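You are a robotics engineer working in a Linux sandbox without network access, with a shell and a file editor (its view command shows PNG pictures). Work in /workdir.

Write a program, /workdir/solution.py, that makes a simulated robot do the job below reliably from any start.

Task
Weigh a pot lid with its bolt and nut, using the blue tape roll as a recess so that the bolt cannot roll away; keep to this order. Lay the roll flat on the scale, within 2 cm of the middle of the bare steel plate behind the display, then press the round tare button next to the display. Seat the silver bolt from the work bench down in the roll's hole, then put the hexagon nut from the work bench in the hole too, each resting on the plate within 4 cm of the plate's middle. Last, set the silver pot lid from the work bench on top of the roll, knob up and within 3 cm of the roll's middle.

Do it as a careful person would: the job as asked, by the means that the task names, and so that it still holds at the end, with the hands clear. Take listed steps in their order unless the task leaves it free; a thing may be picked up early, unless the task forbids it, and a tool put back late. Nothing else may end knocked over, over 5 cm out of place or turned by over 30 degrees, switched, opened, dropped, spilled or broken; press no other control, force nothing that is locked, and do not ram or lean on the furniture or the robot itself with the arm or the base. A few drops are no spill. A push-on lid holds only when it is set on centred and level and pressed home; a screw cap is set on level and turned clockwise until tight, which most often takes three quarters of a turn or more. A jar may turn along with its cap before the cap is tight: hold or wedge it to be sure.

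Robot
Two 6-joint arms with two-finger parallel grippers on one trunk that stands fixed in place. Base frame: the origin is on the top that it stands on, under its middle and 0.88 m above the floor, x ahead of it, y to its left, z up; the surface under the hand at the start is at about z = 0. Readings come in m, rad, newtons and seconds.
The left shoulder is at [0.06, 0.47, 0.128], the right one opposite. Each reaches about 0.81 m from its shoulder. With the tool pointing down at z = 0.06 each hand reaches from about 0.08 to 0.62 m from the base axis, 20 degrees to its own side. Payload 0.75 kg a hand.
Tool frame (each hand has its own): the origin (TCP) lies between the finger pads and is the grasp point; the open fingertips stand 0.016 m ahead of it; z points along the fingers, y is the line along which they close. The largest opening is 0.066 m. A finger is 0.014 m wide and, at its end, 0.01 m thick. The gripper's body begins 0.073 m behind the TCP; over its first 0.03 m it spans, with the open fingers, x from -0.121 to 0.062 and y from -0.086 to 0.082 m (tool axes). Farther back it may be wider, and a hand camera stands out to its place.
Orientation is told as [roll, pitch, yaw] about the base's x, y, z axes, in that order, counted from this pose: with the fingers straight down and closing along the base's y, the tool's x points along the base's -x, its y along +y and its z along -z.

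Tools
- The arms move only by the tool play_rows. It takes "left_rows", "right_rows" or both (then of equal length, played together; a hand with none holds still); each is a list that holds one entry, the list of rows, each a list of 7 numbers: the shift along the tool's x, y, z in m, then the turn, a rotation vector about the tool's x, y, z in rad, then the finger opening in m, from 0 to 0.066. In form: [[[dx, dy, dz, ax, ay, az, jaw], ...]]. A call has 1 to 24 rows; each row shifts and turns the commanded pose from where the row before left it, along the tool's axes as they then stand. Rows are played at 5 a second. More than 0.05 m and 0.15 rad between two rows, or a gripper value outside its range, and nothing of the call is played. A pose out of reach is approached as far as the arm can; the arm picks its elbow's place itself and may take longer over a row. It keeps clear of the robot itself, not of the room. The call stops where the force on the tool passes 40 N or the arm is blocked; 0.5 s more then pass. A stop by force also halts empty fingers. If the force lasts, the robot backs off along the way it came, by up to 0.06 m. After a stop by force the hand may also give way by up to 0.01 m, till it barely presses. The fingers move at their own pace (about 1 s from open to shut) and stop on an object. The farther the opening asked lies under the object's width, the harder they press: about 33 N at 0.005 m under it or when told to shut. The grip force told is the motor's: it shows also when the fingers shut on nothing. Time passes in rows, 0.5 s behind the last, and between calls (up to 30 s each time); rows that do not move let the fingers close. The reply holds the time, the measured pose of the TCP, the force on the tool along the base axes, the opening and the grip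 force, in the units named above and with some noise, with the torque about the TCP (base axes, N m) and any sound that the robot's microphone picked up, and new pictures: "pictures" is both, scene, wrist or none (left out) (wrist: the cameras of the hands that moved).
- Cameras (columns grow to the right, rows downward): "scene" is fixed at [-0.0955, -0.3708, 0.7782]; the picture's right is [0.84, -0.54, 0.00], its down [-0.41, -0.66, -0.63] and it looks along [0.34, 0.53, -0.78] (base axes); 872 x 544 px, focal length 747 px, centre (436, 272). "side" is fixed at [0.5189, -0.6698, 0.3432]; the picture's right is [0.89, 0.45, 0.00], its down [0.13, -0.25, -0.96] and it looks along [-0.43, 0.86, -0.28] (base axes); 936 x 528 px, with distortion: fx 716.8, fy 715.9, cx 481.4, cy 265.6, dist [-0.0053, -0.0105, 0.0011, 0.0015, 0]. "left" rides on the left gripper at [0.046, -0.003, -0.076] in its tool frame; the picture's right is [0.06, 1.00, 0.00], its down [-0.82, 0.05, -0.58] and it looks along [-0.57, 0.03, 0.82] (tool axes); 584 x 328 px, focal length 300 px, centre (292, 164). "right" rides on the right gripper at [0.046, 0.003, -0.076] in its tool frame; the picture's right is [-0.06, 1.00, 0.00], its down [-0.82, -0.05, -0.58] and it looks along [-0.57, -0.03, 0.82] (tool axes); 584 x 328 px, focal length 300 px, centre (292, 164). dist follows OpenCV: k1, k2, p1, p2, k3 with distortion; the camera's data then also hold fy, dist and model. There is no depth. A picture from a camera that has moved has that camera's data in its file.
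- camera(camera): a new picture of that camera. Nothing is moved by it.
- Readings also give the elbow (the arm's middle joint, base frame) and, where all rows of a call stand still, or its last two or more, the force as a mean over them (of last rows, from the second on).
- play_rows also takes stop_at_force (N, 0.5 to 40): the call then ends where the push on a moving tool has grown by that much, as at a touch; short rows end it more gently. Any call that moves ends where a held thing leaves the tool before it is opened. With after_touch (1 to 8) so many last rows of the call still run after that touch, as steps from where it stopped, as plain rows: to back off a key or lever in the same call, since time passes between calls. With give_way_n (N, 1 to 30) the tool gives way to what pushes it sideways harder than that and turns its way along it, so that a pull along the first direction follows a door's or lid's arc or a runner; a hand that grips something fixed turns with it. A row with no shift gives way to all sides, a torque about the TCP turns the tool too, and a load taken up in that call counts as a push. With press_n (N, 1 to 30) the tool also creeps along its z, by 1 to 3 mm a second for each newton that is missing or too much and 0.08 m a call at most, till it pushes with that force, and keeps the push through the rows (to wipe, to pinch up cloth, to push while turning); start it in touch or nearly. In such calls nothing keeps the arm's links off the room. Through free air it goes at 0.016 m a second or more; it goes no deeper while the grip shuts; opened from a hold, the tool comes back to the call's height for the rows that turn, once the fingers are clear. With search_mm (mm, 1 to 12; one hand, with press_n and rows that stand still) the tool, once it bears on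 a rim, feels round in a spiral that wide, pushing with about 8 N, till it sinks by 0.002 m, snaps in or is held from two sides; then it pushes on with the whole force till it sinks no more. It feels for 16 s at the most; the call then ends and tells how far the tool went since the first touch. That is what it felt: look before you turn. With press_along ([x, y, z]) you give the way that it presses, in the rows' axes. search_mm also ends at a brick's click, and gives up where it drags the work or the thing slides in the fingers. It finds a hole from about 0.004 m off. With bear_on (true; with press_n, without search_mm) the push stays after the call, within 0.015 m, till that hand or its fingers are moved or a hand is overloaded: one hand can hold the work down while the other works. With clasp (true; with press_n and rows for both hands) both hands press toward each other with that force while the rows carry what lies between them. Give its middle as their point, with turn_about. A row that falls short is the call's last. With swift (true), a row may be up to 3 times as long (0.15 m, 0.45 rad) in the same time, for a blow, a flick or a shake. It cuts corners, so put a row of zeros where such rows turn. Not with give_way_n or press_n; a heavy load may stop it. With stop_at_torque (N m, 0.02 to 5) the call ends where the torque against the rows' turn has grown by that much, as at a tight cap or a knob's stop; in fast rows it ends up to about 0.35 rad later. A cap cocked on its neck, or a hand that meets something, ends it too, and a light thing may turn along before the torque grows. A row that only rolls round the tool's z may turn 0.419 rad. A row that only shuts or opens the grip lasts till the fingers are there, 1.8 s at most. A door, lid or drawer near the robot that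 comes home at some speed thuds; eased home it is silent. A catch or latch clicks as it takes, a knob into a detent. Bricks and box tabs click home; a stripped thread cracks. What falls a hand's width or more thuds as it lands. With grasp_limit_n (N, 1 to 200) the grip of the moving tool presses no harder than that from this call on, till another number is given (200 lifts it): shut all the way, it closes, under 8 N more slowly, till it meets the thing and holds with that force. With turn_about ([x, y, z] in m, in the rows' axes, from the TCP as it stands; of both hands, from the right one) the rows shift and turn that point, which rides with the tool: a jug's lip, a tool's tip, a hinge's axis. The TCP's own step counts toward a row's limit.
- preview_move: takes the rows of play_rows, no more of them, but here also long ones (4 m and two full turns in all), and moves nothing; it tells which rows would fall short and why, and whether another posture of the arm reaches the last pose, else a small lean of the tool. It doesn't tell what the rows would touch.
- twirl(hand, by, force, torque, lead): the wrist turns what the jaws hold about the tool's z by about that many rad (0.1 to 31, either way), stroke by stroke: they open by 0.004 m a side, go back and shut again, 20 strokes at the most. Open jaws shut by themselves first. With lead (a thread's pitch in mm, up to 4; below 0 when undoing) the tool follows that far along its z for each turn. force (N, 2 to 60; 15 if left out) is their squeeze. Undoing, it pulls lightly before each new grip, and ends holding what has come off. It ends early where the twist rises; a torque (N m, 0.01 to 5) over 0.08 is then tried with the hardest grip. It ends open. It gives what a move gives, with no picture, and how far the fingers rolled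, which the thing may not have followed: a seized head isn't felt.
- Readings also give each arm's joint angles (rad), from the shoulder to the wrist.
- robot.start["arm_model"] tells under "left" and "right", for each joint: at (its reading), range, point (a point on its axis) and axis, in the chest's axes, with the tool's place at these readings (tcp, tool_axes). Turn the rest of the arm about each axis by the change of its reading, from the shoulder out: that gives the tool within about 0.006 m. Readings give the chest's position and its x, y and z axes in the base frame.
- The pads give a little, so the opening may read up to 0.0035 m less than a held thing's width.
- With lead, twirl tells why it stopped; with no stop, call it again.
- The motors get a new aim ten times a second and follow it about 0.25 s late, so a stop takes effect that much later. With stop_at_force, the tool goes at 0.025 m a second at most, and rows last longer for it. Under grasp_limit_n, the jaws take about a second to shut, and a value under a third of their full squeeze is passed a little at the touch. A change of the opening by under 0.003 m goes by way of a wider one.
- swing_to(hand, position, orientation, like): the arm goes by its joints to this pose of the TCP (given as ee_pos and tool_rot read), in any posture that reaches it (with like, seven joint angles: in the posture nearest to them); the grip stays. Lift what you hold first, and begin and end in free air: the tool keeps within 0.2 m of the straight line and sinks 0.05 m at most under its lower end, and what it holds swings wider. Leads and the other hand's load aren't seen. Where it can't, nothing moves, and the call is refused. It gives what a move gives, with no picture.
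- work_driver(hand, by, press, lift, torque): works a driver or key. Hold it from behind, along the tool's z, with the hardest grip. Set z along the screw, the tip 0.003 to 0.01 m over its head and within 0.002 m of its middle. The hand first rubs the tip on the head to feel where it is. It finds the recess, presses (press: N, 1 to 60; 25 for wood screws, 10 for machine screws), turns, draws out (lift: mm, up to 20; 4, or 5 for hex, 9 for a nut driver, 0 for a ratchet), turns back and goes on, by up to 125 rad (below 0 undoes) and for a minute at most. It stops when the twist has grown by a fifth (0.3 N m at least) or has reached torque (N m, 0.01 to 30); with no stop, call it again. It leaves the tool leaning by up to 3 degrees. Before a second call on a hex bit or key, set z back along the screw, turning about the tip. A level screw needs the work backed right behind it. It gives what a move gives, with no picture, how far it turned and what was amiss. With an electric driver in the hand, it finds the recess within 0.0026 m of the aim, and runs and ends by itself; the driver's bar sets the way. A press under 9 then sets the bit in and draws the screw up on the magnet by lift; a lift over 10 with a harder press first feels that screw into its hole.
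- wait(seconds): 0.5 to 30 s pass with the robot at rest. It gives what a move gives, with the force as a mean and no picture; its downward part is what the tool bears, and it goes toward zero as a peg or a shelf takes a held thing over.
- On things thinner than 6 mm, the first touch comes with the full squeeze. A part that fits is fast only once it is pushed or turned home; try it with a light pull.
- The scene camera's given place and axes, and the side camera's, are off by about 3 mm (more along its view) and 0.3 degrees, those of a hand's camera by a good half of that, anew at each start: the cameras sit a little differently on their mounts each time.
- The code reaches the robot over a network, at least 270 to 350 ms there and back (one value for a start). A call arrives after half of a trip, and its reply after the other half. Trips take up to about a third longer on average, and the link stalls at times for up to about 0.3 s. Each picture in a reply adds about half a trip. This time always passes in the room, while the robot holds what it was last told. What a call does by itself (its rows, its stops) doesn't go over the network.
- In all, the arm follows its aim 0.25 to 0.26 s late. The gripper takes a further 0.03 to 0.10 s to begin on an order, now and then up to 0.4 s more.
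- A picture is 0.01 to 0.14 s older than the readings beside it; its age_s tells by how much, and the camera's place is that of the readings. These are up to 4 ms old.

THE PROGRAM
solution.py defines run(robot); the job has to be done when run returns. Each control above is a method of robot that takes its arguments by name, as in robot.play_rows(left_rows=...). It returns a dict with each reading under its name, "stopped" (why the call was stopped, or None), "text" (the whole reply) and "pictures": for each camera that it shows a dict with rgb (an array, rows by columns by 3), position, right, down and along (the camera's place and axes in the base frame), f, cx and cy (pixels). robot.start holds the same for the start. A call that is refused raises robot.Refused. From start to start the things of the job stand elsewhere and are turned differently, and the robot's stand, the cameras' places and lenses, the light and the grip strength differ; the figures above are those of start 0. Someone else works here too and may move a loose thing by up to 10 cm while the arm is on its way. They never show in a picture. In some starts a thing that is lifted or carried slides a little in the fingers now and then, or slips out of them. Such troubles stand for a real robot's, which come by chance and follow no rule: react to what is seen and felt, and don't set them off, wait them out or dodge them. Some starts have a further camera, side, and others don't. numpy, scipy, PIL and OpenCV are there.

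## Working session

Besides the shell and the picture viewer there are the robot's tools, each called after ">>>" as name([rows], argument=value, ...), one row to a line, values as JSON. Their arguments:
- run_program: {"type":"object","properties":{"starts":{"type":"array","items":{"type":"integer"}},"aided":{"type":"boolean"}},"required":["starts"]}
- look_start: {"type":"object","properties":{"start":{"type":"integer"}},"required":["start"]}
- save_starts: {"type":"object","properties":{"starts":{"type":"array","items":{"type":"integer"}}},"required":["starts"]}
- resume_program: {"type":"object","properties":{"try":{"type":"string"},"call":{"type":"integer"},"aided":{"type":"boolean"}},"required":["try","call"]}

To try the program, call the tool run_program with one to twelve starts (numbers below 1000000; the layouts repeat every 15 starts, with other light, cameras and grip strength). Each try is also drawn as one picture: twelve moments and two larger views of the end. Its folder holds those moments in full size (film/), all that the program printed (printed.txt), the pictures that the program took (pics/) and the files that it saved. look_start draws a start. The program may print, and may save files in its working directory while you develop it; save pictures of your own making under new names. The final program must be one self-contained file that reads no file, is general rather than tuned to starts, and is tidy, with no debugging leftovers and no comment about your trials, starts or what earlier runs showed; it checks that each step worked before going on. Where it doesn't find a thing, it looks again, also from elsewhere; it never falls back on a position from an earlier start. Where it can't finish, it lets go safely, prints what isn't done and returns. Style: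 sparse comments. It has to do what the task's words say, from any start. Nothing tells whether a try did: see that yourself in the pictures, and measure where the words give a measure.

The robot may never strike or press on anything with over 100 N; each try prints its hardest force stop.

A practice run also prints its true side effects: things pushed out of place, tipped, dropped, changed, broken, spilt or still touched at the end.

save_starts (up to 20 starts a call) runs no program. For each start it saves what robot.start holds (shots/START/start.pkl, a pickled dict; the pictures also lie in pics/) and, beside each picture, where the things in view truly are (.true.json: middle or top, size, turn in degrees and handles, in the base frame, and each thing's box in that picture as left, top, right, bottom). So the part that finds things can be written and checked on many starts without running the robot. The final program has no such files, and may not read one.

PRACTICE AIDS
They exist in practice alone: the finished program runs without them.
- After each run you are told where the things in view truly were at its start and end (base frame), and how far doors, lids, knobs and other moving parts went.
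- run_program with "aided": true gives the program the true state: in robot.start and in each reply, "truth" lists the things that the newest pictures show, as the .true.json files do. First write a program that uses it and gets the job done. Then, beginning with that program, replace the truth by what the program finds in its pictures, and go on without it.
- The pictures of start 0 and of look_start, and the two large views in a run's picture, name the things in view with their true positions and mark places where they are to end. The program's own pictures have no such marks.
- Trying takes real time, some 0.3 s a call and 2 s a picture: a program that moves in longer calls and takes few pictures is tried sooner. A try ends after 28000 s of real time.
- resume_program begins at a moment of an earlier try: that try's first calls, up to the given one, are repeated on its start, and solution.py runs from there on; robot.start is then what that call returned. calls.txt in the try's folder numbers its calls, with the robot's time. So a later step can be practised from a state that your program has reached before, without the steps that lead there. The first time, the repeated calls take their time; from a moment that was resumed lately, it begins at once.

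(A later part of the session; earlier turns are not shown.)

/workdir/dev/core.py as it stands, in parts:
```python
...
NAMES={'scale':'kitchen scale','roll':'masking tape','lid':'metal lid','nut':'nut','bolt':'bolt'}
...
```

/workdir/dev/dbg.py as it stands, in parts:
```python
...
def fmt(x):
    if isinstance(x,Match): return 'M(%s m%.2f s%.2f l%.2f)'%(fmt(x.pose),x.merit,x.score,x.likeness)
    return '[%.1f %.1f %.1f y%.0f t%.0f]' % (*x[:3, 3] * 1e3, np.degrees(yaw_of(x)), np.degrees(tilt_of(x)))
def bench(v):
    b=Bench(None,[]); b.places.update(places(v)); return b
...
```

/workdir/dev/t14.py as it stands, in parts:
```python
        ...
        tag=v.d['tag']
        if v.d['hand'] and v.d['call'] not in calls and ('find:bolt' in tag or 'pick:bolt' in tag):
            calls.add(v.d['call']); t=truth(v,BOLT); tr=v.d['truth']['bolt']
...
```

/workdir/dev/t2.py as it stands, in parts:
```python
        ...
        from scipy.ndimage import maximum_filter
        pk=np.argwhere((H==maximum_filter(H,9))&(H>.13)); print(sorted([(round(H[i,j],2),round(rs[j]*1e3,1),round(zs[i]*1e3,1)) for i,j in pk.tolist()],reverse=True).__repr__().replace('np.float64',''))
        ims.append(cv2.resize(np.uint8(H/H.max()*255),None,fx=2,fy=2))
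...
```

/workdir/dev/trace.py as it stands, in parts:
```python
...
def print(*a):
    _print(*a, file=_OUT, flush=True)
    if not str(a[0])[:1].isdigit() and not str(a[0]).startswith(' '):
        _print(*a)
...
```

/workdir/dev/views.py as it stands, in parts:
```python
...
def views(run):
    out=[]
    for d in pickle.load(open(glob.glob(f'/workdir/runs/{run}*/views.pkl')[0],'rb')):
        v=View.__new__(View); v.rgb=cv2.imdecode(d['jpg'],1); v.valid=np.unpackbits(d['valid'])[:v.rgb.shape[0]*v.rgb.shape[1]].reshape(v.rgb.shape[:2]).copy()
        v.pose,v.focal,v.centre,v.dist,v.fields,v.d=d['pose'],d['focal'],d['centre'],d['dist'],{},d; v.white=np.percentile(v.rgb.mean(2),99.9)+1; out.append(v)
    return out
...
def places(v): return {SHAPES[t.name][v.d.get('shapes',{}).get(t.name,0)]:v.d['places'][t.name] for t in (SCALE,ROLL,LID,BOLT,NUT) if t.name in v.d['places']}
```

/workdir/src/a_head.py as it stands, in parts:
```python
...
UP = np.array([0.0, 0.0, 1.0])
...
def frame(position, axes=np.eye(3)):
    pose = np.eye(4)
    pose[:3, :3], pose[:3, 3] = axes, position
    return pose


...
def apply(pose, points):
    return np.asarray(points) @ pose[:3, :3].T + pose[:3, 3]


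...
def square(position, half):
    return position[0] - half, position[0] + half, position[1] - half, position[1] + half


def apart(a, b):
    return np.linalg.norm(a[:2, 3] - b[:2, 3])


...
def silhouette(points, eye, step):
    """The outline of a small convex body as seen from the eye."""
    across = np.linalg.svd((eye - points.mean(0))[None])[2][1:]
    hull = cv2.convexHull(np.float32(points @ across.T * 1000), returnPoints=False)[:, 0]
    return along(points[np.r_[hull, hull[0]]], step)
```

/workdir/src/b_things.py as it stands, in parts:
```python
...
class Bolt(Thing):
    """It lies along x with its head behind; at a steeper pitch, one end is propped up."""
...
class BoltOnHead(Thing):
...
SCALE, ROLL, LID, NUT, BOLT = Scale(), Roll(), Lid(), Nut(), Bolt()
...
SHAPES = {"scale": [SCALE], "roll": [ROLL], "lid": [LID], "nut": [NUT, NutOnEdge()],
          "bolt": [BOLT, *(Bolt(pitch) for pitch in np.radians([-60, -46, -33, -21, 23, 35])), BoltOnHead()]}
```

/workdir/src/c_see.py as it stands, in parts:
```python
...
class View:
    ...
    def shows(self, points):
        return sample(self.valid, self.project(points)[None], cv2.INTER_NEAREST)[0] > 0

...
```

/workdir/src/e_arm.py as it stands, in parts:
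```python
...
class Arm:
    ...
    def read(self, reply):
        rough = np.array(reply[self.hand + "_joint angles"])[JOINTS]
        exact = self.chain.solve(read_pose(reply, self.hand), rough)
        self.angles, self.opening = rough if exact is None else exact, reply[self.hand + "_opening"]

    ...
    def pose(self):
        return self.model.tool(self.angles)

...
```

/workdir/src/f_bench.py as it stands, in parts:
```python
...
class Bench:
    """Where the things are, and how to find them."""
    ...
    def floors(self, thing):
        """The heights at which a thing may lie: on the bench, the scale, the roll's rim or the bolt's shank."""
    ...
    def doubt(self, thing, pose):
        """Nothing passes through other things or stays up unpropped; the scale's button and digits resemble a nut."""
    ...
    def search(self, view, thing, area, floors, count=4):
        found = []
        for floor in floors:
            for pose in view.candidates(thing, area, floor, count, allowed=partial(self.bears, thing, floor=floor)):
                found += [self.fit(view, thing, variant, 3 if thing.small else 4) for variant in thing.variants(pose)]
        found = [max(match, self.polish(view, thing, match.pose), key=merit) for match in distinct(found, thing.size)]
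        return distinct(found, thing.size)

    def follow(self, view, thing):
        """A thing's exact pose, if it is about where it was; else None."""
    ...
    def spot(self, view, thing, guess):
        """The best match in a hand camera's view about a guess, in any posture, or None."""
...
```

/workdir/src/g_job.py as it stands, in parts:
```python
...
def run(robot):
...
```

View /tmp/a.png

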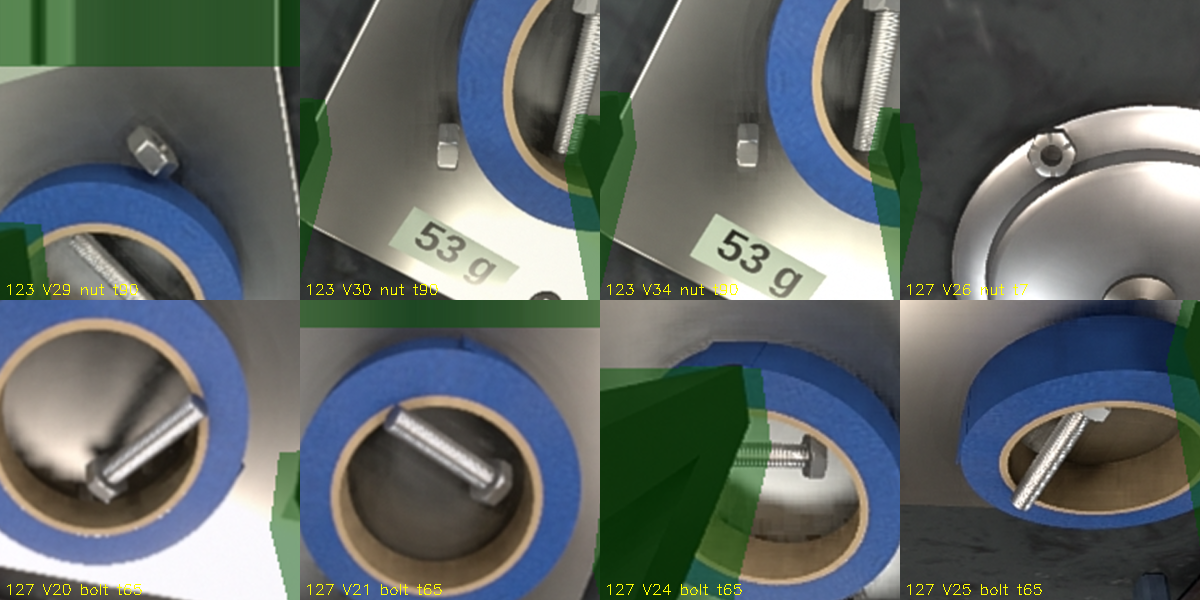

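```bash
cd /workdir/dev; cat t19.py; cat views.py | head -50; cat > t33.py <<'E'
from dbg import *
import sys
V=views('027_start127')
for k in (20,21,25):
    v=V[k]; b=bench(v); b.places.pop(BOLT,None); b.places.pop(NUT,None)
    tr=v.d['truth'][NAMES['bolt']]; c=tr['centre']+v.d['off']
    print('V',k,np.round(c*1e3,1))
    for i,s in enumerate(SHAPES['bolt']):
        ms=b.search(v,s,square(c,0.03),[0.018])
        if ms: m=ms[0]; print('  shape',i,fmt(m),'doubt %.2f'%b.doubt(s,m.pose))
E
python3 t33.py
```

```text
from dbg import *
import sys
# spot() on all stored find views of a small thing: which shape wins?
name=sys.argv[1]; base=SHAPES[name][0]
runs=sys.argv[2:] or RUNS+['012_start5','012_start7','012_start13','012_start16']
for run in runs:
    V=views(run)
    v5=[v for v in V if 'scale' in v.d['places'] and 'roll' in v.d['places']][0]
    off=(places(v5)[SCALE]-truth(v5,SCALE))[:3,3]*[1,1,0]
    for k,v in enumerate(V):
        if not v.d['hand'] or not ('find:'+name in v.d['tag'] or 'inspect:'+name in v.d['tag']): continue
        b=bench(v); tr=v.d['truth'].get(name)
        if tr is None or ROLL not in b.places: continue
        c=tr['centre']+off
        if name=='nut': b.seated=[BOLT]
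        guess=b.places[b.shape(base)][:3,3] if b.shape(base) in b.places else c
        if apart(b.places[ROLL],frame(guess))<.12: b.follow(v,ROLL)
        t0=time.time(); log=[]; s0=b.search
        def s(*a): 
            r=s0(*a); log.extend(r); return r
        b.search=s
        m=b.spot(v,base,guess)
        if m is None: print(run,k,None); continue
        cen=apply(m.pose,UP*m.thing.height/2) if not hasattr(m.thing,'axis') else apply(m.pose@m.thing.axis,[0,0,0])
        other=max([x for x in log if x.thing.odd!=m.thing.odd],key=merit,default=None)
        far=max([x for x in log if apart(x.pose,frame(c))>.012],key=merit,default=None)
        print(run,k,'seen' if v.shows(c[None])[0] else 'HID ','true',(c*1e3).round(),'t',tr['tilt'],'-> sh%d m%.2f err'%(SHAPES[name].index(m.thing),m.merit),((cen-c)*1e3).round(),
              'other %.2f'%other.merit if other else '','far sh%d %.2f'%(SHAPES[name].index(far.thing),far.merit) if far else '','%.1fs'%(time.time()-t0),flush=True)
from core import *
import glob
def views(run):
    out=[]
    for d in pickle.load(open(glob.glob(f'/workdir/runs/{run}*/views.pkl')[0],'rb')):
        v=View.__new__(View); v.rgb=cv2.imdecode(d['jpg'],1); v.valid=np.unpackbits(d['valid'])[:v.rgb.shape[0]*v.rgb.shape[1]].reshape(v.rgb.shape[:2]).copy()
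        v.pose,v.focal,v.centre,v.dist,v.fields,v.d=d['pose'],d['focal'],d['centre'],d['dist'],{},d; v.white=np.percentile(v.rgb.mean(2),99.9)+1; out.append(v)
    return out
def label(im,t):
    im=im.copy(); cv2.putText(im,t,(4,im.shape[0]-6),0,.5,(255,255,0),1); return im
if __name__=='__main__':
    import sys
    V=views(sys.argv[1]); ims=[]
    for k in map(int,sys.argv[2].split(',')):
        v=V[k]; im=v.rgb.copy(); c=cv2.findContours(v.valid,cv2.RETR_LIST,cv2.CHAIN_APPROX_NONE)[0]; cv2.drawContours(im,c,-1,(0,160,0),1)
        if im.shape[1]>600: im=cv2.resize(im,(584,int(im.shape[0]*584/im.shape[1])),interpolation=cv2.INTER_AREA)
        ims.append(label(im,'%d %s'%(k,v.d['tag'])))
    sheet(ims,int(sys.argv[3]) if len(sys.argv)>3 else 3)
def places(v): return {SHAPES[t.name][v.d.get('shapes',{}).get(t.name,0)]:v.d['places'][t.name] for t in (SCALE,ROLL,LID,BOLT,NUT) if t.name in v.d['places']}
V 20 [302.2 -28.2  37. ]
  shape 0 M([301.0 -24.9 17.8 y-130 t0] m0.37 s0.69 l0.75) doubt 1.00
  shape 1 M([308.2 -37.7 18.0 y54 t0] m0.23 s0.53 l0.70) doubt 1.30
  shape 2 M([309.2 -25.6 18.2 y-107 t0] m0.36 s0.78 l0.77) doubt 1.30
  shape 3 M([305.5 -28.0 18.0 y-115 t0] m0.37 s0.79 l0.78) doubt 1.30
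  shape 4 M([302.9 -28.7 17.8 y-120 t0] m0.26 s0.80 l0.75) doubt 1.75
  shape 5 M([306.5 -31.2 17.6 y-116 t0] m0.21 s0.61 l0.70) doubt 1.60
  shape 6 M([305.9 -33.1 17.6 y-113 t0] m0.17 s0.39 l0.70) doubt 1.30
  shape 7 M([314.1 -7.0 18.1 y46 t0] m0.17 s0.20 l0.75) doubt 0.00
V 21 [302.2 -28.2  37. ]
  shape 0 M([307.3 -28.9 18.2 y-109 t0] m0.66 s0.74 l0.86) doubt 0.00
  shape 1 M([308.0 -18.4 18.6 y-124 t0] m0.25 s0.50 l0.86) doubt 1.30
  shape 2 M([304.9 -22.2 18.4 y-127 t0] m0.42 s0.78 l0.98) doubt 1.30
  shape 3 M([307.5 -19.3 18.2 y-123 t0] m0.51 s0.63 l0.98) doubt 0.51
  shape 4 M([304.3 -28.7 18.3 y-117 t0] m0.42 s0.88 l0.88) doubt 1.37
  shape 5 M([307.5 -22.7 19.0 y-106 t0] m0.50 s0.62 l0.86) doubt 0.32
  shape 6 M([306.3 -23.3 17.8 y-103 t0] m0.39 s0.66 l0.89) doubt 1.02
  shape 7 M([316.6 -7.5 18.3 y35 t0] m0.15 s0.18 l0.74) doubt 0.00
V 25 [302.2 -28.2  37. ]
  shape 0 M([311.7 -34.9 17.8 y-102 t0] m0.33 s0.39 l0.79) doubt 0.00
  shape 1 M([291.1 -40.0 20.0 y88 t0] m0.20 s0.46 l0.70) doubt 1.30
  shape 2 M([294.0 -29.6 19.7 y83 t0] m0.21 s0.36 l0.70) doubt 0.79
  shape 3 M([303.1 -29.2 19.2 y-125 t0] m0.22 s0.31 l0.91) doubt 0.68
  shape 4 M([304.5 -36.9 17.9 y-117 t0] m0.27 s0.41 l0.87) doubt 0.79
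  shape 5 M([307.0 -46.4 15.7 y69 t0] m0.25 s0.54 l0.77) doubt 1.30
  shape 6 M([307.2 -12.4 17.1 y-113 t0] m0.25 s0.35 l0.70) doubt 0.30
  shape 7 M([301.6 -40.9 18.6 y24 t0] m0.16 s0.20 l0.70) doubt 0.00
```

```bash
cd /workdir/dev; nproc; cat core.py | head -20; cat > t34.py <<'E'
from dbg import *
import sys, core, collections
from multiprocessing import Pool
cv2.setNumThreads(1)
SETS={'old':[-60,-46,-33,-21,23,35],'new':[-60,-46,-35,-26,-18,23,35]}
runs=sorted(os.path.basename(os.path.dirname(p)) for p in glob.glob('/workdir/runs/0[12]*_start*/views.pkl') if int(os.path.basename(os.path.dirname(p))[:3])>=13)
def work(run):
    out=[]
    try: V=views(run)
    except Exception as e: return out
    seen=collections.Counter()
    for k,v in enumerate(V):
        if not v.d['hand'] or 'find:bolt' not in v.d['tag'] or 'off' not in v.d: continue
        tr=v.d['truth'].get(NAMES['bolt'])
        if tr is None or 'roll' not in v.d['places']: continue
        c=tr['centre']+v.d['off']
        if not v.shows(c[None])[0] or c[2]>.06: continue
        odd=abs(tr['tilt']-90)>10
        if not odd and c[2]<.015: continue
        key=(tuple(np.round(c/.004)),); seen[key]+=1
        if seen[key]>3: continue
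        row=[run[:3]+'_'+run.split('start')[1],k,int(tr['tilt']),odd]
        for name,ps in SETS.items():
            shapes=[BOLT,*(Bolt(p) for p in np.radians(ps)),BoltOnHead()]
            b=Bench(None,[]); b.places.update({t:v.d['places'][t.name] for t in (SCALE,ROLL,LID) if t.name in v.d['places']})
            if apart(b.places[ROLL],frame(c))<.12: b.follow(v,ROLL)
            keep=SHAPES['bolt']; SHAPES['bolt']=shapes
            m=b.spot(v,BOLT,c); SHAPES['bolt']=keep
            if m is None: row.append(('none',0,0,0)); continue
            cen=apply(m.pose@m.thing.axis,[0,0,0]) if hasattr(m.thing,'axis') else apply(m.pose,UP*.029)
            err=np.linalg.norm((cen-c)[:2])*1e3
            row.append(('none' if m.merit<m.thing.sure else 'ok' if m.thing.odd==odd and err<7 else 'wrongkind' if m.thing.odd!=odd else 'far',shapes.index(m.thing),round(m.merit,2),round(err,1)))
        out.append(row)
    return out
if __name__=='__main__':
    with Pool(os.cpu_count()) as p: R=sum(p.map(work,runs,1),[])
    pickle.dump(R,open('/tmp/t34.pkl','wb'))
    for i,name in enumerate(SETS):
        for odd in (False,True): print(name,'odd' if odd else 'flat',dict(collections.Counter(r[4+i][0] for r in R if r[3]==odd)))
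    for r in R:
        if r[4][0]!=r[5][0] or r[5][0] in('wrongkind','far'): print(*r)
E
time timeout 570 python3 t34.py 2>&1 | sed 's/np.float64//g; s/np.float32//g' | tail -40
```

```text
2
import glob as _g
for _f in sorted(_g.glob('/workdir/src/[a-z]_*.py')): exec(compile(open(_f).read(),_f,'exec'))
import pickle, json, time
from util import sheet, load
np.set_printoptions(linewidth=200,suppress=True)
NAMES={'scale':'kitchen scale','roll':'masking tape','lid':'metal lid','nut':'nut','bolt':'bolt'}
def true_pose(truth,thing):
    t=[t for t in truth if t['name']==NAMES[thing.name]]
    if not t: return None
    t=t[0]; return level([t['centre'][0],t['centre'][1],t['foot_top_z'][0]],np.radians(t['yaw']+(90 if thing is SCALE else 0)))
def hand_view(r,h,cal):
    pic=r['pictures'][h]; q=cal.chain.solve(read_pose(r,h),np.array(r[h+'_joint angles'])[JOINTS])
    return View(pic,cal.tool(q)@cal.lens()).without(*[apply(cal.tool(q),finger_points(r[h+'_opening'],s,.002)) for s in(-1,1)]),q
def draw(v,thing,pose,im=None,col=(255,0,0),k=1):
    if im is None:
        im=v.rgb.copy(); im[v.valid==0]=im[v.valid==0]//2+np.uint8([0,40,0])
        im=cv2.resize(im,None,fx=k,fy=k,interpolation=cv2.INTER_CUBIC)
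    e=thing.edges(apply(inverse(pose),v.pose[:3,3]))
    for u,w in v.project(apply(pose,e[:,:3]))*k: cv2.circle(im,(int(u),int(w)),1,col,-1)
    return im
real	9m30.036s
user	0m0.686s
sys	0m0.069s
```

```bash
cd /workdir/dev; pkill -f t34.py; python3 - <<'E'
s=open('t34.py').read()
s=s.replace('''        for name,ps in SETS.items():
            shapes=[BOLT,*(Bolt(p) for p in np.radians(ps)),BoltOnHead()]
            b=Bench(None,[]); b.places.update({t:v.d['places'][t.name] for t in (SCALE,ROLL,LID) if t.name in v.d['places']})
            if apart(b.places[ROLL],frame(c))<.12: b.follow(v,ROLL)
            keep=SHAPES['bolt']; SHAPES['bolt']=shapes
            m=b.spot(v,BOLT,c); SHAPES['bolt']=keep
''','''        b=Bench(None,[]); b.places.update({t:v.d['places'][t.name] for t in (SCALE,ROLL,LID) if t.name in v.d['places']})
        if apart(b.places[ROLL],frame(c))<.12: b.follow(v,ROLL)
        res={key:b.search(v,s,square(c,.02),b.floors(s)) for key,s in ALL.items()}
        for name,ps in SETS.items():
            shapes=[ALL[p] for p in [0,*ps,90]]
            m=max([x for p in [0,*ps,90] for x in res[p]],key=merit,default=None)
''').replace("def work(run):","ALL={0:BOLT,90:BoltOnHead(),**{p:Bolt(np.radians(p)) for ps in SETS.values() for p in ps}}\ndef work(run):").replace("seen[key]>3","seen[key]>(3 if odd else 1)")
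s=s.replace("        out.append(row)","        out.append(row); print(*row,file=sys.stderr,flush=True)")
s=s.replace("'new':[-60,-46,-35,-26,-18,23,35]","'new':[-60,-46,-35,-26,-18,23,35],'mid':[-60,-46,-34,-25,23,35]")
open('t34.py','w').write(s)
E
OMP_NUM_THREADS=1 OPENBLAS_NUM_THREADS=1 nohup python3 t34.py > /tmp/t34.out 2> /tmp/t34.err &
sleep 240; wc -l /tmp/t34.err; tail -3 /tmp/t34.err; ls /workdir/runs/0[12]*_start*/views.pkl | wc -l
```

```text
57 /tmp/t34.err
015_36 29 119 True ('ok', 4, np.float64(0.48), np.float64(1.5)) ('ok', 4, np.float64(0.51), np.float64(5.9)) ('ok', 3, np.float64(0.51), np.float64(3.9))
015_36 31 120 True ('wrongkind', 0, np.float64(0.73), np.float64(2.7)) ('wrongkind', 0, np.float64(0.73), np.float64(2.7)) ('wrongkind', 0, np.float64(0.73), np.float64(2.7))
015_37 23 120 True ('wrongkind', 0, np.float64(0.87), np.float64(2.6)) ('wrongkind', 0, np.float64(0.87), np.float64(2.6)) ('wrongkind', 0, np.float64(0.87), np.float64(2.6))
85
```

```bash
cd /workdir/dev; for i in $(seq 56); do pgrep -f t34.py >/dev/null || break; sleep 10; done; wc -l /tmp/t34.err; sed -E 's/np.float(64|32)\(([^)]*)\)/\2/g; s/[(),'"'"']//g' /tmp/t34.out
```

```text
242 /tmp/t34.err
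```

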